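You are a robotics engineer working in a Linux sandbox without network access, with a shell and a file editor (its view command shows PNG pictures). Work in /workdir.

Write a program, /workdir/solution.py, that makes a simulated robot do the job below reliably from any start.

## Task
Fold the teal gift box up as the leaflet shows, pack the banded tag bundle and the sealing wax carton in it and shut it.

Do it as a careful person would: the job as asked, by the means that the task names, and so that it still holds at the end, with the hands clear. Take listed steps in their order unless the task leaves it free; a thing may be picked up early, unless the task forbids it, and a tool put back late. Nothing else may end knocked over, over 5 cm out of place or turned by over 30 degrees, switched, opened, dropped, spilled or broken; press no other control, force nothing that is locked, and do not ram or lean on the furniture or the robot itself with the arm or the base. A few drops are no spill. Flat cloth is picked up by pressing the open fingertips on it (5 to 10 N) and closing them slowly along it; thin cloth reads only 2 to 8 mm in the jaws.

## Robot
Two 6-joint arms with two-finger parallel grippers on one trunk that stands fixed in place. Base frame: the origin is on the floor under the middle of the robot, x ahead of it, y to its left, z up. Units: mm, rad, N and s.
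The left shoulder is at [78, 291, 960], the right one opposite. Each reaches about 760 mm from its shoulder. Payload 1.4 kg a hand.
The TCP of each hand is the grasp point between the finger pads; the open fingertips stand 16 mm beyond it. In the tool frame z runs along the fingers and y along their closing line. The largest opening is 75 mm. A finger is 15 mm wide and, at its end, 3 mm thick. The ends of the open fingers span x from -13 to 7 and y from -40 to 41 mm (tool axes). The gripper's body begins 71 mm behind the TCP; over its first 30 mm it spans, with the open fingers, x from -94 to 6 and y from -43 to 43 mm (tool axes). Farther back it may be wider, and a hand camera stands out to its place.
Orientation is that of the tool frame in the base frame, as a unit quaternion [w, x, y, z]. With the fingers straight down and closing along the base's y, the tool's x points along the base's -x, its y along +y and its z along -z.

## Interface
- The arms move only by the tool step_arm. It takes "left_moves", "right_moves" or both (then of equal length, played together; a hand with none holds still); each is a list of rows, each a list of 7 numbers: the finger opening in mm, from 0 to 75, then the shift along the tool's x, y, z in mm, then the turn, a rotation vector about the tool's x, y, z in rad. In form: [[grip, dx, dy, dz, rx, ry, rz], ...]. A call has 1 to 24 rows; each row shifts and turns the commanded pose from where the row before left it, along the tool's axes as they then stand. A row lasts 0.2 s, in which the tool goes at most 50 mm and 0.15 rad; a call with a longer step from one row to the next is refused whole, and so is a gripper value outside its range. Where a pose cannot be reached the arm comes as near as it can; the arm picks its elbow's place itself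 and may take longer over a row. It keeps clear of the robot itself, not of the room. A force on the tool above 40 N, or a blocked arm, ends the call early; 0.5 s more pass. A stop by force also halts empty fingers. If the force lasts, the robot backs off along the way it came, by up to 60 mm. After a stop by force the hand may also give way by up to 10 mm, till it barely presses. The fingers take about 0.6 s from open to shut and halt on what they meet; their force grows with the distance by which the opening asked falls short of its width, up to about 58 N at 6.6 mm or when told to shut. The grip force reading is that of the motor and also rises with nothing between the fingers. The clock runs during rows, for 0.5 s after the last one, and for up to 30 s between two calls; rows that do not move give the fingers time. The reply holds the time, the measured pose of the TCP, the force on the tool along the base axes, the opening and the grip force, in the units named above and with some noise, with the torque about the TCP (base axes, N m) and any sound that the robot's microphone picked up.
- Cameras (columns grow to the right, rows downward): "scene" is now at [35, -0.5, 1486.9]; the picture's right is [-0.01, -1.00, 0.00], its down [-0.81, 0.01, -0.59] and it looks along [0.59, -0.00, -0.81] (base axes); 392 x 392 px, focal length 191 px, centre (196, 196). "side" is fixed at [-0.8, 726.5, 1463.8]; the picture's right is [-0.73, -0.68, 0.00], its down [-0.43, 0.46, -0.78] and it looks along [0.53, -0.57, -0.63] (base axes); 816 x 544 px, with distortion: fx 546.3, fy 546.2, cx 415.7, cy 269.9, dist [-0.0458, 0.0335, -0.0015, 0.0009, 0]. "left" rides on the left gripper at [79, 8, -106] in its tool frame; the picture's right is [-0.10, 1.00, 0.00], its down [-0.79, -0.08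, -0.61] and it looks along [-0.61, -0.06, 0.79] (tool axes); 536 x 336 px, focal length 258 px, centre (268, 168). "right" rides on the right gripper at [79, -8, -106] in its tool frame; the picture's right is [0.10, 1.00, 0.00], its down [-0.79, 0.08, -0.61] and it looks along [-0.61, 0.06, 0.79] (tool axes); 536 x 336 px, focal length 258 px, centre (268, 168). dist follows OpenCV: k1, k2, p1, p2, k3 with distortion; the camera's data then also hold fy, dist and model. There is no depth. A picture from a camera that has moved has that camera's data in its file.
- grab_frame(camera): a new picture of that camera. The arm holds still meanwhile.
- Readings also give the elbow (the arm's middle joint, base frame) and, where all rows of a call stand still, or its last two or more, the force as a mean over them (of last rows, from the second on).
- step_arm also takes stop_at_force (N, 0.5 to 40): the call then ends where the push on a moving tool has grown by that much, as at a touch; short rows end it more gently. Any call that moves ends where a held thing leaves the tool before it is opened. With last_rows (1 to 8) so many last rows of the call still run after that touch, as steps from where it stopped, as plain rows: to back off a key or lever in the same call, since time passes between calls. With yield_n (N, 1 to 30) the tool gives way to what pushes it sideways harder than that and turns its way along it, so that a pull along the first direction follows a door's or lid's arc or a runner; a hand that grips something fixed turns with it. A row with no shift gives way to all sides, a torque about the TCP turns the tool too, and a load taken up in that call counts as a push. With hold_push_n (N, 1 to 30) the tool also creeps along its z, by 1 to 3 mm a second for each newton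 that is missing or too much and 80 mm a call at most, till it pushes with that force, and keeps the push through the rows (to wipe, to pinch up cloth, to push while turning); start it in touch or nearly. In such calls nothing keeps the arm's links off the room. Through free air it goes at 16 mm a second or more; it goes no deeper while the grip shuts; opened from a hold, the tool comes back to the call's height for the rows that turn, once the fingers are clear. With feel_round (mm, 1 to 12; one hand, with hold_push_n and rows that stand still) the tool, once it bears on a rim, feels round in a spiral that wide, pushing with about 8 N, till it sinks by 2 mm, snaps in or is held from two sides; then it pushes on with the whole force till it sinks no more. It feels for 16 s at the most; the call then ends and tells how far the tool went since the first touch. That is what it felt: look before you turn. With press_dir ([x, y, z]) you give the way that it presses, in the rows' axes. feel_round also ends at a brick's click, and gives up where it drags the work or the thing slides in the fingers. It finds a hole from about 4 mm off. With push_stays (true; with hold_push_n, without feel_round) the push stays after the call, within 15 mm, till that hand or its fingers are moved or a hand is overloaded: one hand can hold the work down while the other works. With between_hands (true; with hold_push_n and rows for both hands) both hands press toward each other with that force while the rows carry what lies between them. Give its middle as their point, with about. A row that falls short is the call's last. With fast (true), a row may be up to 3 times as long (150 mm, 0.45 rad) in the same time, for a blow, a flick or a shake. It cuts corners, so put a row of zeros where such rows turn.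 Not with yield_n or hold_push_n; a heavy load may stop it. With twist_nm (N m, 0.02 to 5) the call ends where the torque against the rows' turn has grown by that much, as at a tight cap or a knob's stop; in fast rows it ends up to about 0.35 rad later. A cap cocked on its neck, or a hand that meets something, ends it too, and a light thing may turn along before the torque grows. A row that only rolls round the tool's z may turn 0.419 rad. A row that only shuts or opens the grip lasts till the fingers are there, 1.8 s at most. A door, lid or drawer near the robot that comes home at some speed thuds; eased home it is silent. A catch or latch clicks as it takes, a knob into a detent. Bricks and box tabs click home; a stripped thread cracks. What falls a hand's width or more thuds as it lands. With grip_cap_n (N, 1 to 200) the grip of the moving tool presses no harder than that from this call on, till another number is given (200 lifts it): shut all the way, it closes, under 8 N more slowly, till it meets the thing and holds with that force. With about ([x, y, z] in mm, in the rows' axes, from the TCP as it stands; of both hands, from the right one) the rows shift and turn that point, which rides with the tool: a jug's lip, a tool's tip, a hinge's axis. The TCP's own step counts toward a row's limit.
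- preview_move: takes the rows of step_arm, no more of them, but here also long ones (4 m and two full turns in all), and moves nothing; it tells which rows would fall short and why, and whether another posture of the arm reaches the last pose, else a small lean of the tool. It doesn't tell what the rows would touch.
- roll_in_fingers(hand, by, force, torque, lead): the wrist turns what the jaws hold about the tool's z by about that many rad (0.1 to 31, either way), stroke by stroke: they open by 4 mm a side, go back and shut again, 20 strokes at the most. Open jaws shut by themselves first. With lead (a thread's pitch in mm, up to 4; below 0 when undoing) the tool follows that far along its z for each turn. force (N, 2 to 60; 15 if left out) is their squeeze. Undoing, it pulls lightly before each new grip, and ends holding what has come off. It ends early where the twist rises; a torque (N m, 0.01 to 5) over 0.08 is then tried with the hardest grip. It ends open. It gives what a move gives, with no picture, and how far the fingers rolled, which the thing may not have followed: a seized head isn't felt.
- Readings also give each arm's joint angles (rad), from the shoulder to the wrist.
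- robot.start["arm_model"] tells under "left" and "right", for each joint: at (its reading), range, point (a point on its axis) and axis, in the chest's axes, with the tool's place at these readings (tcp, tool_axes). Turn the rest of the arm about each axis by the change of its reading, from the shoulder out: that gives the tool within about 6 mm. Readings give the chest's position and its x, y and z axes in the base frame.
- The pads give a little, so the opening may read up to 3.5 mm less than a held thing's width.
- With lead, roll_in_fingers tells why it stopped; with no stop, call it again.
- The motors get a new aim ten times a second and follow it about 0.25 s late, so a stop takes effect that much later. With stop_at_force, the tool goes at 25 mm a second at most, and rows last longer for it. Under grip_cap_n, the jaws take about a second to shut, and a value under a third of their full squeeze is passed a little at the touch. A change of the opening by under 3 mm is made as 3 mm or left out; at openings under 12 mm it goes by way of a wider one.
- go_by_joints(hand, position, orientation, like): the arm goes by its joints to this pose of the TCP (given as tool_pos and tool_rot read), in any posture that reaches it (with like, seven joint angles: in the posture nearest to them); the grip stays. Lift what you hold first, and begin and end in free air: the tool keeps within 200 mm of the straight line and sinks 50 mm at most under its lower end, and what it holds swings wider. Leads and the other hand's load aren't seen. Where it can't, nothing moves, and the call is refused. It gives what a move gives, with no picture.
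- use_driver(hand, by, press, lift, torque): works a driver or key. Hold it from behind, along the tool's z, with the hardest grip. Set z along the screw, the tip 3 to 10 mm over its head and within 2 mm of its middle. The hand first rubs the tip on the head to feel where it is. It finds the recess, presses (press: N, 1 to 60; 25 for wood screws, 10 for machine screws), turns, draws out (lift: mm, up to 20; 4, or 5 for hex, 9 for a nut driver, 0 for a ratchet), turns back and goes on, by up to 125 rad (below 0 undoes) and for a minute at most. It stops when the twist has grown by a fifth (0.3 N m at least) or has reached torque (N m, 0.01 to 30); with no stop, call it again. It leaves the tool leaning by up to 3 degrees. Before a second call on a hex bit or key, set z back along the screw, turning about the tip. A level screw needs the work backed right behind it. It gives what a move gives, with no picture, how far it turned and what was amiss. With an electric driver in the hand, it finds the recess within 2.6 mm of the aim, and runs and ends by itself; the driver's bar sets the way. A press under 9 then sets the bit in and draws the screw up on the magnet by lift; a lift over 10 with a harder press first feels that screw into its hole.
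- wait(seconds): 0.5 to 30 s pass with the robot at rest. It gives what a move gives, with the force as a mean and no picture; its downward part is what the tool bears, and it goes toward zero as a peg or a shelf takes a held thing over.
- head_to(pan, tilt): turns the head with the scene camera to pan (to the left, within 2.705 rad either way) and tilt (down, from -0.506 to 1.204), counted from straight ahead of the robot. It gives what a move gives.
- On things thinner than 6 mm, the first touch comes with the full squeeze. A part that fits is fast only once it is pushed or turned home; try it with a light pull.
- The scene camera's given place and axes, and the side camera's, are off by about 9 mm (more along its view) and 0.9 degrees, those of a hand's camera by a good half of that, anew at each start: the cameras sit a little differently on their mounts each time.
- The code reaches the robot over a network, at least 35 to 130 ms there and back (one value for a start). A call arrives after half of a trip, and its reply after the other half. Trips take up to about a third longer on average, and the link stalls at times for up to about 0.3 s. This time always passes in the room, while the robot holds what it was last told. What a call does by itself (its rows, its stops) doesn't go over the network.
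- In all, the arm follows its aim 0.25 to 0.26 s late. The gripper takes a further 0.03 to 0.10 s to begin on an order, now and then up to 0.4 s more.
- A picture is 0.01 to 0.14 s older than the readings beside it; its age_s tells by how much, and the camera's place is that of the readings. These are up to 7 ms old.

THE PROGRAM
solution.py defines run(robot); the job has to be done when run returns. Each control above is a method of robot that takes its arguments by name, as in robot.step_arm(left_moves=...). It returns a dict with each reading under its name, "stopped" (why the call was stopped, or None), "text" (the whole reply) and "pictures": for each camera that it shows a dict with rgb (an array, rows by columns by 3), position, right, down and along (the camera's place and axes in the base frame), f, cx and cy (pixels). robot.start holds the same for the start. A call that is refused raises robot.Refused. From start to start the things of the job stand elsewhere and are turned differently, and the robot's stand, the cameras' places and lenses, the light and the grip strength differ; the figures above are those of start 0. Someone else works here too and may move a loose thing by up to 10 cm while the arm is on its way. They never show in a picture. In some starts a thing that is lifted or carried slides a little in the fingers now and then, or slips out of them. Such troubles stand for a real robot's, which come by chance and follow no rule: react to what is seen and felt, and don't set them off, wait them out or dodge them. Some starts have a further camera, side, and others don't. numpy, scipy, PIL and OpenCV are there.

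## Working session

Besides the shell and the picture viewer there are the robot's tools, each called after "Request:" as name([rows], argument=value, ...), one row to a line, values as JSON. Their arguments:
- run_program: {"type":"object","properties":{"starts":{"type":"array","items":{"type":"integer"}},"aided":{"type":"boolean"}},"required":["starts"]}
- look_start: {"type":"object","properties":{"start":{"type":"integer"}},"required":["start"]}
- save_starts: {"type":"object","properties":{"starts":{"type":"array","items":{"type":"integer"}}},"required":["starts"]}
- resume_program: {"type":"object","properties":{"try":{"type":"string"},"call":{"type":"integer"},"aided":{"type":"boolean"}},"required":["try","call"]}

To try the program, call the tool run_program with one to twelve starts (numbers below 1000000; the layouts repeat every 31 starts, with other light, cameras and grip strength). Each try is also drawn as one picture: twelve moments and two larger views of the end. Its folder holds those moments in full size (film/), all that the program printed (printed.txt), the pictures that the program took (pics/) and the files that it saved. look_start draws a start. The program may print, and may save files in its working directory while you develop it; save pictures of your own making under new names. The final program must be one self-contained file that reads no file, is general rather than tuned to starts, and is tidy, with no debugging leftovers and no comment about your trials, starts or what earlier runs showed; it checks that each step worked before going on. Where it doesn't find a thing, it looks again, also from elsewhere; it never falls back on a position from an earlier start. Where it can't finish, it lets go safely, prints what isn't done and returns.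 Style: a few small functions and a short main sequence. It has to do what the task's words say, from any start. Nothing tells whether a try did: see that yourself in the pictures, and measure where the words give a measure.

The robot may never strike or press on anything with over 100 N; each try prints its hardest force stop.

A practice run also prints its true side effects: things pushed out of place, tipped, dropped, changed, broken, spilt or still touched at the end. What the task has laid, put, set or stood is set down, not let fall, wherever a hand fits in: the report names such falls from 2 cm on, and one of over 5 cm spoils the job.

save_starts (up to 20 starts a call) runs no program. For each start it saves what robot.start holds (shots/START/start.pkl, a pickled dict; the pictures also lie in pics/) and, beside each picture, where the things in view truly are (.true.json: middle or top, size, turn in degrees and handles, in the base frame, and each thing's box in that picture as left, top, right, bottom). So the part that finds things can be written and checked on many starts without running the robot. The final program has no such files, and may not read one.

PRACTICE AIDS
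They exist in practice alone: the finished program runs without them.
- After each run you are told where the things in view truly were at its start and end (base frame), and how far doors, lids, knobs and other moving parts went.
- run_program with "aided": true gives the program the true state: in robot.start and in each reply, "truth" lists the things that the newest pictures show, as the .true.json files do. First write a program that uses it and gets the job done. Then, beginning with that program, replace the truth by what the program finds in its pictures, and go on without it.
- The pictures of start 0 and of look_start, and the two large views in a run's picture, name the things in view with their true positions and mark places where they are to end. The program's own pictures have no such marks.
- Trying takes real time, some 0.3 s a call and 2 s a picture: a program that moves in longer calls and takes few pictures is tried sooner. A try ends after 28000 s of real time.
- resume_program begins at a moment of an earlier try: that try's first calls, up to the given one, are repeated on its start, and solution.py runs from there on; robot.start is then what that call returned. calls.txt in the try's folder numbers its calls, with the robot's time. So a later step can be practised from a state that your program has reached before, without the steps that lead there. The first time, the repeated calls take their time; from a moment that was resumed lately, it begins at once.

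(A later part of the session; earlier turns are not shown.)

```bash
cd /workdir; cat dev/x5.py dev/p5.py dev/p2.py dev/b.sh; cat src/k_main.py
```

```text
LIMIT=2000; SNAP=False
class Done(Exception): pass
def here(g):
    T=inv(g.belief.box())@g.tool(RIGHT); p=apply(T,FINGERTIPS); return p[1]+86.6,p[2],np.degrees(np.arctan2(T[1,2],np.hypot(T[0,2],T[2,2]))),p[0]
def ang(g,name):
    t=g.robot.angles(); log(g.robot.n,f"{g.robot.t:.0f}s {name:16} t{t['top']:.1f} i{t['inner']:.1f} f{t['front']:.1f} n{t['near']:.0f} r{t['far']:.0f} w{g.arms[RIGHT].width:.1f}/{g.reply['right_gripper_force']:.0f}",fmt(here(g)),'F',fmt(g.reply['right_wrist_force']),'top' in g.robot.fresh or 'STALE')
def roll_to(rig,side=1):
    move, trim = roll_move(rig, side), np.zeros(3)
    move.begin()
    move.do('above', 'near', grip_cap_n=32)
    for leg in range(len(ROLL)):
        end = move.aims[leg][-1]
        move.aims[leg] = [aim.shifted(*trim) for aim in move.aims[leg]]
        move.do(leg, brace=.7, grip_cap_n=32 if leg < len(ROLL) - 1 else 200)
        width = rig.arms[RIGHT].width
        off = rig.off_aim(RIGHT, end.but(point=(0, np.copysign(width / 2, end.point[1]), TIP))) * (0, 1, 1)
        trim -= .62 * np.clip(off, -15, 15)
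        if leg>2: ang(rig,f'leg{leg}'); rig.xp=dict(option=move.option,hold=move.holder.option,trim=trim.copy()); mark(rig,f'leg{leg}')
def pin(g,name,cap,*steps,width=9,grip=0,x=None):
    """steps: (dz or None, tilt, down, rows)"""
    at=across((0,-86.6),90,**g.xp['option']); x0,z0,_,_=here(g); z0-=7.5*abs(sin(g.xp['option']['pitch'])); way=[]
    for z,tilt,down,rows in steps:
        a=at(x0 if x is None else x,z0 if z is None else z,tilt,width,0,(0,-down),15,grip); way+=[a]+still(a,rows)
    g.go({RIGHT:way},grip_cap_n=cap); ang(g,name)
def qq(g,pitch=-36,w=68,out=8,tilt=-6,rhos=(83,76,90),down=22,z1=26):
    x0,z0,_,u0=here(g); p0=g.xp['option']['pitch']; v=-86.6+x0+4.5
    def A(rho,z,width,push,p=pitch,grip=None):
        axes=across((0,0),90,0,p,0)(0,0,tilt,0).axes@rot((0,0,-np.radians(rho)))
        return Aim((u0-5,v,z),axes,width,(7,width/2,TIP),push,20,grip)
    def G(name,aims,**k):
        g.go({RIGHT:aims},**k); ang(g,name); snap(g,name); T=inv(g.belief.box())@g.tool(RIGHT); W=g.arms[RIGHT].width
        log('      inner',fmt(apply(T,(7,W/2,TIP))),'outer',fmt(apply(T,(0,-W/2,TIP))),'v',round(v),g.robot.changes())
    P=(0,-out,0)
    G('lean',[A(0,z1,9,P,grip=0)]+still(A(0,z1,9,P,grip=0),1),grip_cap_n=8)
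    G('open',[A(0,z1,ww,P) for ww in (15,25,40,55,w,w)],grip_cap_n=200)
    G('half',[A(45,z1,w,P)])
    for rho in rhos:
        a=A(rho,z1,w,P); G(f'turn{rho}',[a,a])
        tip=apply(a.tool(),(0,-w/2,TIP)); b=a.but(point=(0,-w/2,TIP),place=(tip[0],tip[1],55),push=(0,-out,-down),pace=8)
        G(f'press{rho}',[b.but(push=P),b]+still(b,3))
        if 'click' in g.heard: return
        G('up',[b.but(push=P),A(rho,z1,w,P)])
STATE='/workdir/runs/062_start17/state294.pkl'
def plan(): return [qq]
LIMIT=1100
def plan(): return [survey,fold_sides,fold_front,fold_lid,pack_box,shut_box]
#!/bin/bash
cd /workdir; cat src/[a-y]_*.py dev/devrig.py "$@" > solution.py; python3 -m py_compile solution.py && echo built


# ---------------------------------------------------------------- the job

# Where each hand hovers to learn its own errors from the flat blank: u, v, height, roll.
VIEWS = {RIGHT: [(-40, -130, 110, 0), (30, -120, 70, 55), (-80, -90, 65, -55)],
         LEFT: [(-20, 60, 110, 0), (0, 210, 80, -50), (0, -60, 70, 50), (50, 20, 65, -65)]}


def survey(rig):
    rig.table = Table(rig, search(rig, (450, 170, 5), (190, 210, 54)))
    for hand, views in VIEWS.items():
        for view in views:
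            view_move(rig, hand, *view).begin()
        rig.park(hand)
    picture = rig.picture('scene')
    rig.table = Table(rig, picture if rig.look('scene', picture) else search(rig, rig.belief.place.copy(), (112, 112, 36)))


def front_moves(rig):
    return [*roll_moves(rig), fold_move(rig, 'top')]


def fold_sides(rig):
    """The inner wall's crease is eased first, while the blank still lies flat."""
    fold(rig, 'inner', lambda: [fold_move(rig, name) for name in SIDES.values()])
    first, second = sorted(SIDES.values(), key=lambda name: -fold_move(rig, name).fitness(rig.belief.place[None])[0])
    fold(rig, first, lambda: [fold_move(rig, second)])
    fold(rig, second, lambda: front_moves(rig))
    fold(rig, first)


def fold_front(rig):
    ears = [name for name in CREASES if name.endswith(' ear')]
    make_room(rig, [ear_move(rig, name) for name in ears], lambda: front_moves(rig), .03)
    fold_ears(rig, ears, lambda: front_moves(rig))
    fold(rig, 'top', lambda: roll_moves(rig))
    fold_ears(rig, [name for name in ears if 'front' in name], lambda: roll_moves(rig))
    lock_front(rig)


def fold_lid(rig):
    names = ['flap', 'far wing', 'near wing', 'far wing']
    for i, name in enumerate(names):
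        fold(rig, name, lambda: [fold_move(rig, later) for later in names[i + 1:3]])


def pack_box(rig):
    pack(rig, lambda: lid_moves(rig))


def shut_box(rig):
    fold_lid(rig)
    fold_ears(rig, ['far back ear', 'near back ear'])
    make_room(rig, [lift_move(rig), *lid_moves(rig)], enough=.05)
    shut(rig)


def withdraw(rig):
    """Eases off, opens the jaws and takes both hands away."""
    for hand in HANDS:
        T = rig.tool(hand)
        here = Aim(apply(T, FINGERTIPS), T[:3, :3], min(rig.arms[hand].width + 15, 75))
        rig.go({hand: [here, here]}, pose(), grip_cap_n=200)
        rig.rise(hand, 110)
    rig.park(*HANDS)


STEPS = [('find the blank', survey), ('fold up the sides', fold_sides), ('fold in the ears and lock the front wall', fold_front),
         ("fold up the lid's wings and flap", fold_lid), ('pack the tag bundle and the wax carton', pack_box), ('shut the box', shut_box)]


def run(robot):
    rig = Rig(robot)
    for done, (_, step) in enumerate(STEPS):
        try:
            step(rig)
        except Exception as trouble:
            print(f'Stopped: {trouble}. Not done:', '; '.join(name for name, _ in STEPS[done:]) + '.')
            break
    else:
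        print('The box is folded, packed and shut.')
    with suppress(Exception):
        withdraw(rig)
```

```bash
cd /workdir; cat src/f_plan.py src/g_fold.py
```

```text
# ---------------------------------------------------------------- choosing how to do a thing

PITCHES, FLIPS = (range(-30, 31, 10), .002), ((0, 1), 0)
BULK = 26           # so many of a hand's balls belong to its body and camera


class Move:
    """The ways in which a hand could do one thing, perhaps while the other makes the move `holder`.

    build(**option) gives the aims, stage by stage, from 'above' to 'free'. Each choice is a pair: its values
    and their cost per unit. The fingers may meet the panels in `touches`; `folds` tells for some stages which
    creases stand otherwise by their end. A way's score is the arm's room to its limits (rad) less the costs.
    """

    def __init__(self, rig, hand, build, touches=(), folds=(), holder=None, **choices):
        self.rig, self.hand, self.build, self.holder = rig, hand, build, holder
        self.options = [dict(zip(choices, values)) for values in product(*[values for values, _ in choices.values()])]
        built = [build(**option) for option in self.options]
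        self.tools, self.points, self.pushes, balls = (
            np.array([[get(aims[-1]) for aims in stages.values()] for stages in built])
            for get in (Aim.tool, lambda aim: aim.point, lambda aim: aim.push, lambda aim: aim.balls(True)))
        clear = (balls[:, :, :BULK, 2] - balls[:, :, :BULK, 3]).min((1, 2))
        for k, stage in enumerate(built[0]):
            frames = panel_frames({**rig.belief.angles(), **dict(folds).get(stage, {})})
            clear = np.min([clear, box_gap(balls[:, k, :BULK], frames) - 4, box_gap(balls[:, k, BULK:], frames, touches)], 0)
        self.costs = .012 * np.maximum(6 - clear, 0) + [sum(norm(option[key]) * choices[key][1] for key in option) for option in self.options]

    def asked(self, boxes):
        """The joint angles at the end of each stage, and those to ask for there."""
        q = self.rig.belief.joints(self.hand, boxes @ self.tools)
        return q, pushing(self.hand, q, self.points, turned(boxes, self.pushes))

    def scores(self, places):
        """For each place of the box, the score of each option."""
        hand, boxes = self.hand, flat_pose(*places.T)[:, None, None]
        (q, asked), tools = self.asked(boxes), boxes @ self.tools
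        tips = turned(tools, self.points) + tools[..., :3, 3]
        pin, other = map(self.rig.table.inside, (tips, tips - turned(tools, self.points * (0, 2, 0))))
        borne = np.where(self.pushes[..., 2] < -7, np.minimum(pin, abs(other + 14) - 14) / 200 + .01, 1)
        room = np.min([joint_room(q), joint_room(asked), borne], 0).min(-1)
        far = np.maximum(norm((tips - SHOULDER[hand])[..., :2], axis=-1).max(-1) - 420, 0)
        costs = self.costs + .0002 * far + .004 * abs(q[..., 0, :] - self.rig.arms[hand].q).max(-1)
        hopeful = (room > -.05) & (costs < .3)
        room[hopeful] = np.minimum(room[hopeful], .05 + body_room(hand, arm_balls(hand, asked[hopeful], 75)).min(-1) / 200)
        return np.minimum(room, .14) - 4 * np.maximum(.04 - room, 0) - costs

    def spaces(self, place, numbers, stages=slice(None)):
        """The balls that the arm fills in the course of some options."""
        asked = self.asked(flat_pose(*place))[1][numbers][:, stages]
        return arm_balls(self.hand, asked, 60)[:, :, 7:].reshape(len(numbers), -1, 4).astype(np.float32)

    def ways(self, places, tries=3):
        """For each place the best score, the option that has it, and the holder's option that keeps clear of that."""
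        if not self.holder:
            return [(own.max(), own.argmax(), None) for own in self.scores(places)]
        found = []
        for place, own, other in zip(places, self.scores(places), self.holder.scores(places)):
            mine, theirs = np.argsort(-own)[:tries], np.argsort(-other)[:60]
            near = np.maximum(APART + 12 - gap(self.spaces(place, mine)[:, None], self.holder.spaces(place, theirs, [0, -2])), 0)
            both = .8 * np.minimum.outer(own[mine], other[theirs]) + .2 * np.maximum.outer(own[mine], other[theirs]) - .004 * near
            i, k = divmod(both.argmax(), len(theirs))
            found.append((both.max(), mine[i], theirs[k]))
        return found

    def fitness(self, places):
        return vec(*[way[0] for way in self.ways(places)])

    def choose(self):
        self.score, own, other = self.ways(self.rig.belief.place[None], 10)[0]
        self.settle_on(own)
        if self.holder:
            self.holder.settle_on(other)

    def settle_on(self, number):
        self.number, self.option, self.space = number, self.options[number], self.spaces(self.rig.belief.place, [number])[0]

    def rebuild(self):
        self.aims = self.build(**self.option)

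    def do(self, *stages, brace=0, meanwhile='hold', **options):
        """Runs some stages. The holder meets that share of their sideways push, and may go through a stage of its own."""
        ways = {self.hand: [aim for stage in stages for aim in self.aims[stage]]}
        if brace:
            holds = self.holder.aims[meanwhile][-(meanwhile == 'hold'):]
            ways[self.holder.hand] = [hold.but(push=hold.push - brace * aim.push * (1, 1, 0))
                                      for aim, hold in zip(ways[self.hand], holds + holds[-1:] * len(ways[self.hand]))]
        return self.rig.go(ways, **options)

    def come(self):
        """Brings the hand above its work; tells whether it had far to go."""
        self.rebuild()
        rig, above = self.rig, self.aims['above'][0]
        far = rig.arms[self.hand].lost or abs(rig.belief.joints(self.hand, rig.belief.box() @ above.tool()) - rig.arms[self.hand].q).max() > .3
        if far:
            rig.travel(self.hand, above)
        return far

    def take_hold(self):
        if 'grip' in self.aims:
            self.do('above', 'down', grip_cap_n=200)
            self.do('grip', grip_cap_n=32)
            if not 1 < self.rig.arms[self.hand].width + 3.5 < 14:
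                self.let_go()
                return False
            return self.do('hold')
        return self.do('above', 'down', 'hold')

    def let_go(self):
        return self.do('free', grip_cap_n=200) or self.do('free')

    def lag(self, stage):
        """How far the hand is from the end of a stage."""
        return norm(self.rig.off_aim(self.hand, self.aims[stage][-1]))

    def begin(self, choose=True):
        """Brings the hand above its work and the holder into touch, and makes the aims from a fresh look."""
        holder = self.holder
        for _ in range(4):
            if choose:
                self.choose()
            if gap(self.rig.commanded_balls(OTHER[self.hand]), self.space) < APART + 4:
                self.rig.park(OTHER[self.hand])
            if self.come() or holder:
                self.do('above', grip_cap_n=200)
                if not sight(self.rig, self.hand, 2, 1):
                    continue
            if holder:
                holder.come()
                if not (holder.take_hold() and sight(self.rig, self.hand, 2, 1)):
                    continue
                holder.landed = self.rig.off_aim(holder.hand, holder.aims['hold'][-1])
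            return self.rebuild()
        raise Trouble('the hands do not get to the box')


def across(origin, heading, along, pitch, flip):
    """A maker of aims for jaws that close along x, which runs from `origin` toward `heading`.

    `tilt` swings the fingertips toward +x. `finger` is -1 or 1 for the tip on that side, 0 for the middle.
    """
    frame, s, corner = flat_pose(*origin, heading, 0), -1 if flip else 1, 7.5 * abs(sin(pitch))

    def at(x, z, tilt, width, finger=0, push=(0, 0), pace=40, grip=None):
        return Aim((x - corner * sin(tilt), along, z + corner * cos(tilt)), hand_axes(180 * flip, tilt, 0, pitch * s), width,
                   (0, finger * s * width / 2, TIP), (push[0], 0, push[1]), pace, grip).seen_from(frame)
    return at


def stroke(at, *lines):
    """Aims for the lower one of two leaning fingers, three from each line to the next.

    A line holds the fingertip's place (ahead and up), the hand's tilt, its opening, and its push ahead and down.
    """
    return [at(x, z, tilt, width, -1, (ahead, -down), grip=width * (width > 14))
            for a, b in zip(lines, lines[1:]) for x, z, tilt, width, ahead, down in np.linspace(a, b, 4)[1:]]


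def touching(frames, name, spot, axes, width=0, point=FINGERTIPS, drop=0):
    """The aim at which a finger just touches a panel's outer face near a spot, and the way out from there."""
    back = np.maximum(-frames[name][:3, 2], (-1, -1, 1e-6))
    back /= norm(back)
    place = apply(frames[name], (*spot, 0))
    place[2] = max(place[2] - drop, 5)
    aim = Aim(place + 50 * back, axes, width, point)
    balls, out = aim.balls()[hand_balls(round(width))[:, 1] * point[1] >= 0], 50.
    for _ in range(25):
        free = panel_gap(balls, frames, name)
        if free < .2 or out < -15:
            break
        out, balls = out - free, balls - free * np.r_[back, 0]
    return aim.but(place=place + out * back), back


def bearing(rig, hand, u, v):
    """The heading from a shoulder to a spot, in the box's frame."""
    x, y, _ = apply(inv(rig.belief.box()), SHOULDER[hand])
    return np.degrees(np.arctan2(v - y, u - x))


def view_move(rig, hand, u, v, height, roll):
    heading = bearing(rig, hand, u, v)

    def build(lean, nearer):
        return dict(above=[Aim((u - nearer * cos(heading), v - nearer * sin(heading), height), hand_axes(heading + 90 + roll, lean, heading), 75)])
    return Move(rig, hand, build, lean=(range(0, 46, 5), .001), nearer=((0, -40, 40, 80, 120), .0004))


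def press_move(rig, hand, spots, force, folds=()):
    """Shut fingers press on one of the spots, which are given best first."""
    def build(spot, roll, lean, toward):
        aim = Aim((*spots[spot], 4), hand_axes(heading + 90 + roll, lean, heading + toward), 0, push=(0, 0, -force))
        return dict(above=[aim.eased(0, 0, 72)], down=landing(aim)[:3], hold=landing(aim)[3:], free=[aim.eased(0, 0, 1), aim.eased(0, 0, 72)])
    heading = bearing(rig, hand, *spots[0])
    return Move(rig, hand, build, ('base',) if abs(spots[0][1]) < 80 else ('base', 'back', 'lid'), dict.fromkeys(('down', 'hold'), dict(folds)),
                spot=(range(len(spots)), .002), roll=((-80, -40, 0, 40, 80), 0), lean=((5, 20, 35, 48), .0006), toward=((-35, 0, 35), 0))


def pinch_move(rig, hand, force, alongs, tilts=(), sides=(1, -1)):
    """The jaws take a side wall and press it down. With tilts for the hand to choose from, they set it upright."""
    def build(side, along, pitch, flip, tilt):
        at, angle = across((94 * side, 0), 90 - 90 * side, along * side, pitch, flip), rig.belief.angles()[SIDES[side]]
        x, tilt = 25 * cos(angle), tilt if tilts else (angle - 90) / 2
        shut, loose = at(0 if tilts else x, 25, tilt, 3, grip=0), at(x + .25 * max(tilt, 0), 25, tilt, 40, pace=25)
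        return dict(above=[loose.shifted(0, 0, 50)], down=[loose], grip=still(shut, 6), hold=[shut.but(push=(0, 0, -force))],
                    free=[shut, loose, loose, loose.eased(0, 0, 50)])
    return Move(rig, hand, build, tuple(SIDES.values()), side=(sides, 0), along=alongs, pitch=PITCHES, flip=FLIPS,
                tilt=(tilts or (0,), .004))


# ---------------------------------------------------------------- moving the box to where the arms reach

SIDES = {1: 'far', -1: 'near'}


def standing(rig):
    return [side for side, name in SIDES.items() if rig.belief.angles()[name] > 60]


def table_room(rig, places):
    """By how much (mm) the box would have more room at each place than it needs from other things and the table's edge."""
    frames, boxes = panel_frames(rig.belief.angles()), flat_pose(*places.T)
    shadow = [apply(frames[name], raised(rim[::4])) for name, rim in RIMS.items()]
    if rig.belief.angles()['front'] < 75:
        shadow.append(raised([(u, -190) for u in (-60, 0, 60)] + [(150, v) for v in (-130, -65, 0, 65, 130)]))
    inside = rig.table.inside(apply(boxes, raised([(-94, -87), (-94, 87), (0, 220)]))) + (15, 15, -35)
    return np.minimum(rig.table.room(apply(boxes, np.vstack(shadow))).min(1) - 12, inside.min(1))


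def make_room(rig, needs, wishes=list, enough=.08):
    """Moves the box if the needed moves are hard where it lies, to where they, and the wished ones, are easier. Tells whether it did."""
    here = rig.belief.place.copy()
    room = table_room(rig, here[None])[0]
    if room > -6 and min(move.fitness(here[None])[0] for move in needs) > enough:
        return False
    shifts = product(range(-120, 121, 30), range(-200, 201, 40), range(-54, 55, 18) if standing(rig) else (0,))
    shifts = np.array(sorted(shifts, key=norm))
    fits = [table_room(rig, here + t * shifts) > min(room - 2, 0) * (t < 1) for t in (.33, .67, 1)]
    shifts = shifts[np.all(fits, 0) | ~shifts.any(1)]
    effort = abs(shifts) @ (.00005, .00005, .00015)
    effort[0] = .01 * max(-room - 6, 0) - .015
    promise = np.min([move.scores(here + shifts).max(1) for move in needs], 0) - effort
    best = np.unique(np.r_[0, np.argsort(-promise)[:30]])
    places = here + shifts[best]
    value = np.min([move.fitness(places) for move in needs], 0) - effort[best]
    for move in wishes():
        value += .2 * np.clip(move.fitness(places), -.05, .1)
    movers = ([pinch_move(rig, hand, 0, ((0, -35, 35), .0003), sides=standing(rig)) for hand in HANDS] if standing(rig) else
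              [press_move(rig, LEFT, [(0, 40), (-40, 40), (40, 40)], 7.5)])
    carried = np.hstack([mover.scores(places) for mover in movers])
    carried = np.minimum(carried, carried[0])
    value[1:] += np.minimum(carried[1:].max(1), 0)
    if value.argmax():
        which, number = divmod(carried[value.argmax()].argmax(), len(movers[0].options))
        movers[which].settle_on(number)
        rig.park(OTHER[movers[which].hand])
        for _ in range(3):
            shift_box(rig, movers[which], places[value.argmax()])
            if norm((rig.belief.place - places[value.argmax()])[:2]) < 22:
                break
    return value.argmax() > 0


def shift_box(rig, mover, goal):
    """Slides the box over the table, by a side wall or under a pressing finger."""
    belief, hand = rig.belief, mover.hand
    mover.begin(choose=False)
    if not mover.take_hold():
        return
    start, hold, before = belief.place.copy(), mover.aims['hold'][-1], rig.tool(hand)
    held = hold.place + rig.off_aim(hand, hold)
    toward = np.r_[(goal - start)[:2], 0] / norm((goal - start)[:2] + 1e-6)
    carried = 1 if 'grip' in mover.aims else .69        # card under a pressing finger lags behind
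    goal = start + (goal - start) / carried * (1, 1, 'grip' in mover.aims)
    drag = -.6 * hold.push[2] * toward
    way = [hold.seen_from(flat_pose(*(start + t * (goal - start)))) for t in (.05, .25, .5, .75, 1)]
    rig.go({hand: [aim.but(push=aim.push + drag, pace=18) for aim in way] + way[-1:]}, pose())
    D = rig.tool(hand) @ inv(before)
    belief.place[2] += np.degrees(np.arctan2(D[1, 0] - D[0, 1], D[0, 0] + D[1, 1])) * ('grip' in mover.aims)
    belief.place[:2] += carried * (apply(rig.tool(hand), hold.point) - apply(belief.box(), held))[:2]
    mover.let_go()
    if 'grip' in mover.aims:
        belief.expect(SIDES[mover.option['side']], 80, 3)
    sight(rig, hand, 8 / carried, 4 / carried)


# ---------------------------------------------------------------- creasing panels with one hand

# The crease's middle, the heading outward, the panel's length, the angle to fold to, and the angle that has to stay.
FOLDS = {'far': ((94, 0), 0, 51.2, 150, 78), 'near': ((-94, 0), 180, 51.2, 150, 78),
         'inner': ((0, -144.3), -90, 47.7, 92, 34), 'top': ((0, -137.6), -90, 54.4, 168, 82), 'flap': ((0, 300.6), 90, 42.4, 110, 55),
         'far wing': ((89.6, 235), 0, 42.9, 168, 87), 'near wing': ((-89.6, 235), 180, 42.9, 168, 87)}


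DIP = -3.3          # the tilt at which both open fingertips should meet the table
PAIR = ('top', 'inner')


def bent(rig, name):
    """How far a panel stands up; the two creases at the top of the front wall count as one."""
    angles = rig.belief.angles()
    return sum(angles[one] for one in (PAIR if name in PAIR else [name]))


def expect_all(rig, angles, spread):
    for name, angle in angles.items():
        rig.belief.expect(name, angle, spread)


def expect_bent(rig, name, angle, spread):
    if name not in PAIR:
        return rig.belief.expect(name, angle, spread)
    share = .5 if name == 'top' else .1
    expect_all(rig, {'top': angle * share}, 1 + .3 * share * angle)
    expect_all(rig, {'inner': angle * (1 - share)}, 6 + .35 * angle)
    rig.belief.learn(lambda x: x[Belief.ANGLE + CREASES.index('top'):][:2].sum(), angle, spread)
    rig.belief.loosen(('near', 'far', 'near front ear', 'far front ear'), 2)


def lift_aims(at, angle, length, goal, tilt, dip, most):
    """One finger pins the card inside the crease, the other clamps the panel's edge, and the hand tips about the first."""
    edge = length * cos(angle) + HALF * sin(angle)
    inset, dip = (min(67 - edge, most), dip) if angle < 12 else (min(69 - edge, 30), min(angle / 4 - 3, 3))
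    wide, grip = min(75, inset + edge + 9), inset * cos(tilt) + length * max(cos(goal - tilt), 0) + HALF

    def pinned(tilt, force, grip=grip, pace=40, width=inset + edge):
        return at(-inset, 2, tilt, width, -1, (0, -force), pace, grip)
    down = pinned(dip, 25, None, width=wide)
    return dict(above=[at(9 - inset, 70, 0, wide, -1)], land=[at(9 - inset, 28, dip, wide, -1), *landing(down)], level=still(down, 2),
                grip=still(pinned(dip, 25), 6),
                fold=[pinned(dip + 3, 25), pinned(tilt, 25, pace=22), *still(pinned(tilt, 25), 3)],
                free=[pinned(tilt, 22, 75), pinned(tilt - 5, 12, 75), at(-inset, 7, tilt - 10, 75, -1), at(-inset - 4, 70, 5, 75, -1)])


def overfold_aims(at, angle, length, goal):
    """One finger pins the card far inside the crease; the other draws the standing panel over, its tip on an arc."""
    inset = min(max(52, length + 3), 68 - length * cos(angle) - HALF * sin(angle))
    arc = [(inset + .58 * inset * cos(a) + HALF * sin(a), .58 * inset * sin(a) - HALF * cos(a) - HALF) for a in np.linspace(58, goal, 9)]
    arc = [(np.degrees(np.arctan2(z, x)), min(np.hypot(x, z), 75)) for x, z in arc]
    way = [tuple(np.array((3, 75)) * (1 - t) + np.array(arc[0]) * t) for t in (.33, .67)] + arc

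    def pinned(tilt, width, force, pace=40):
        return at(-inset, 2, tilt, width, -1, (0, -force), pace, width - 1.5 * (force > 20 and width < 72))
    return dict(above=[at(-inset, 70, 3, 75, -1)], land=landing(pinned(3, 75, 20)),
                fold=[pinned(*step, 21 + i, 15) for i, step in enumerate(way[:7])],
                more=[pinned(*step, 27, 25) for step in way[7:]] + still(pinned(*way[-1], 27), 13),
                free=[pinned(*way[7], 18), pinned(*way[4], 10), pinned(15, 75, 4), at(-inset, 10, 10, 75, -1), at(-inset, 70, 5, 75, -1)])


def scrape_aims(at, angle, length, tilt):
    """One finger pins the front wall. The other stands the inner wall up, then scrapes up from its foot, and so drags the strip
    between the two walls along: of two creases so close together, the first to give would take all of a plain fold."""
    edge = length * cos(angle) + HALF * sin(angle)
    inset, rocking = min(68 - edge, 30), np.clip(52 - angle, 0, 15)

    def pinned(tilt, width, force=25, pace=40, grip=inset * cos(tilt) + HALF):
        return at(-inset, 2, tilt, width, -1, (0, -force), pace, grip)
    down, foot = pinned(3, min(75, inset + max(edge, 8) + 9), grip=None), inset + 9
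    closing = zip((0, .3, .6, .9, 1, 1, .7, .35, 0, 0, 0, 0), np.linspace(inset + max(edge, 9), foot, 12))
    end = pinned(tilt, .8 * inset)
    return dict(above=[down.eased(0, 0, 68)], land=landing(down),
                grip=[pinned(3 + rocking * share, width, grip=foot - 3) for share, width in closing],
                fold=[pinned(6, foot), end.but(pace=22), *still(end, 4)],
                free=[pinned(tilt, 50, 22, grip=75), pinned(tilt - 5, 75, 12, grip=75), at(-inset, 7, tilt - 10, 75, -1), at(-inset - 4, 70, 5, 75, -1)])


def fold_move(rig, name):
    origin, heading, length, goal, _ = FOLDS[name]
    lifting = bent(rig, name) < 38 or name in PAIR

    def build(along, pitch, flip, less, dip=DIP):
        at, angle = across(origin, heading, along, pitch, flip), bent(rig, name)
        if name == 'top':
            return scrape_aims(at, angle, length, 44 - less)
        if lifting:
            return lift_aims(at, angle, length, goal, 44 - less, dip, 4.5 if name == 'inner' else 30)
        return overfold_aims(at, angle, length, goal)
    slides = (0, -15, 15) if 'wing' in name else (0, -25, 25) if name in PAIR else (0, -35, 35)
    touches = [other for other in PANELS if name in lineage(other)] + lineage(name)[1:2 + (name == 'inner')]
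    return Move(rig, LEFT, build, touches, along=(slides, .0004), pitch=(range(-20, 21, 10), .003) if bent(rig, name) < 12 else PITCHES,
                flip=FLIPS, less=((0, 8, 15) if lifting else (0,), .002))


def level(move, dip):
    """Tips the hand till the outer finger rests on the table too."""
    for _ in range(4):
        if dip != DIP:
            move.aims = move.build(**move.option, dip=dip)
            move.do('level')
        if move.rig.outer_share(move.hand, move.aims['level'][0]) > .1:
            return
        dip -= 1.2


def lift(move, before, misses):
    """Clamps a panel that is still low and tips it up; tells whether the stroke was completed."""
    if before < 12:
        level(move, DIP - misses % 3)
    squeeze = min(15 + 1.5 * misses, 19) if before < 28 else 26
    move.do('grip', grip_cap_n=min(squeeze - 2, 20))
    return move.do('fold', 'free', grip_cap_n=squeeze)


def scrape(move):
    """Scrapes only once the jaws have closed up to the foot of the wall."""
    for _ in range(3):
        move.do('grip', grip_cap_n=20)
        if move.rig.arms[move.hand].width < move.aims['grip'][-1].opening + 6:
            break
        move.aims['grip'] = move.aims['grip'][4:]
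    return move.do('fold', 'free', grip_cap_n=28)


def fold(rig, name, wishes=list):
    """Folds a panel again and again till it stays far enough up."""
    origin, _, _, goal, enough = FOLDS[name]
    misses = 0
    for cycle in range(14):
        before = bent(rig, name)
        if before > enough - 1.5 * misses * (before > enough - 8):
            return
        move = fold_move(rig, name)
        make_room(rig, [move], wishes, .02 if cycle else .05)
        move.begin()
        done = move.do('above', 'land', grip_cap_n=200)
        if done and 'grip' in move.aims:
            done = scrape(move) if name == 'top' else lift(move, before, misses)
            expect_bent(rig, name, min(1.2 * before + 18, SET * goal), 15)
        elif done:
            done = move.do('fold', 'more', 'free', grip_cap_n=45)
            expect_bent(rig, name, max(before, SET * goal), 12)
        if not done:
            rig.go({move.hand: [aim.eased() for aim in move.aims['free'][-2:]]}, grip_cap_n=200)
        sight(rig, move.hand, 7, 2.5)
        if name not in PAIR and rig.belief.doubt(name) > 3.4:
            rig.belief.loosen([name], 12)
            view_move(rig, move.hand, *origin, 115, 0).begin()
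        misses += bent(rig, name) < before + 4
    if bent(rig, name) < enough - 8:
        raise Trouble(f'the {name} crease does not stay folded')


# ---------------------------------------------------------------- the ears

EARS = {'front': (RIGHT, -1, 148, 76), 'back': (LEFT, 1, 160, 84)}      # the hand, the sign of v, the angle to fold to, the angle that has to stay


def ear_aims(frames, name, rest, steps, axes):
    """The edge of one open finger swings the ear in; then the jaws squeeze it toward the side wall."""
    side, t = PANELS[name][0], EARS[name.split()[1]][1]
    s, push, squeeze = 1 if side == 'far' else -1, [], []
    outer = np.sign(axes[0, 1]) * s
    point, balls = (0, -outer * 31, TIP), hand_balls(62)[BULK:]
    finger = (balls[balls[:, 1] * outer < 0, :3] - point) @ axes.T
    finger = finger[finger[:, 2] < 22]
    for angle in steps:
        along, inward = t * frames[angle][name][:3, 1], frames[angle][name][:3, 2]
        lead = finger[(finger @ (inward - .3 * along)).argmax()]
        aim, back = touching(frames[angle], name, (118 * s, t * (83.3 + 45 - lead @ along)), axes, 62, point)
        if not push:
            push.append(aim.shifted(*12 * back))
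        if angle <= max(110, rest):
            push.append(aim.but(push=-back * 1.3 * np.clip(1.5 * (angle - rest), 0, .65 * angle + 8) / 45, pace=15))
            continue
        for _ in range(2):
            other = aim.balls()[BULK:][outer * hand_balls(round(aim.opening))[BULK:, 1] > 0]
            width = np.clip(aim.opening - panel_gap(other, frames[angle], side), 4, 62)
            aim = aim.but(opening=width, point=(0, -outer * width / 2, TIP), pace=15)
        squeeze.append(aim)
    return dict(above=[push[0].shifted(0, 0, 52)], down=push[:1], push=push[1:], squeeze=squeeze + still(squeeze[-1], 10),
                free=[aim.eased() for aim in (*squeeze[::-1], *push[:0:-1][:2])] + [push[-2].eased(0, 0, 55)])


def ear_move(rig, name):
    (hand, t, last, _), s = EARS[name.split()[1]], 1 if 'far' in name else -1

    @lru_cache(None)
    def swung(angles):
        rest = dict(angles)[name]
        steps = [rest] + [a for a in (25, 50, 70, 90, 110, 122, 135, 148) if rest + 5 < a < last - 4] + [last]
        return {a: panel_frames({**dict(angles), name: a}) for a in steps}, rest, steps

    def build(flip, yaw, lean, pitch):
        frames, rest, steps = swung(tuple(rig.belief.angles().items()))
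        return ear_aims(frames, name, rest, steps, hand_axes(180 - 180 * flip + yaw, lean, yaw, pitch))
    holder = press_move(rig, OTHER[hand], [(0, -45 * t), (-40 * s, -45 * t), (-40 * s, 0)], 13)
    return Move(rig, hand, build, (name, PANELS[name][0]), holder=holder, flip=((0, 1), .02 * (t < 0)), yaw=((0, -22, 22), .001),
                lean=((0, -10, 12), .002), pitch=((0, -15, 15, -30, 30), .0015))


def fold_ears(rig, names, wishes=list):
    for name in names:
        (_, _, last, enough), side, tried = EARS[name.split()[1]], PANELS[name][0], []
        for attempt in range(4):
            if rig.belief.angles()[name] > enough - 2 * attempt:
                break
            move = ear_move(rig, name)
            move.costs[tried] += .03
            make_room(rig, [move], wishes, .02 - .03 * attempt)
            move.begin()
            tried.append(move.number)
            move.do('above', 'down', 'push', 'squeeze', grip_cap_n=14)
            reached = move.lag('squeeze') < 10
            move.let_go()
            rig.belief.expect(name, SET * last if reached else rig.belief.angles()[name], 14 if reached else 25)
            rig.belief.expect(side, rig.belief.angles()[side], 3)
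            move.holder.let_go()
            sight(rig, move.hand)
        if rig.belief.angles()[name] < enough - 10:
            raise Trouble(f'the {name} does not stay folded in')
```

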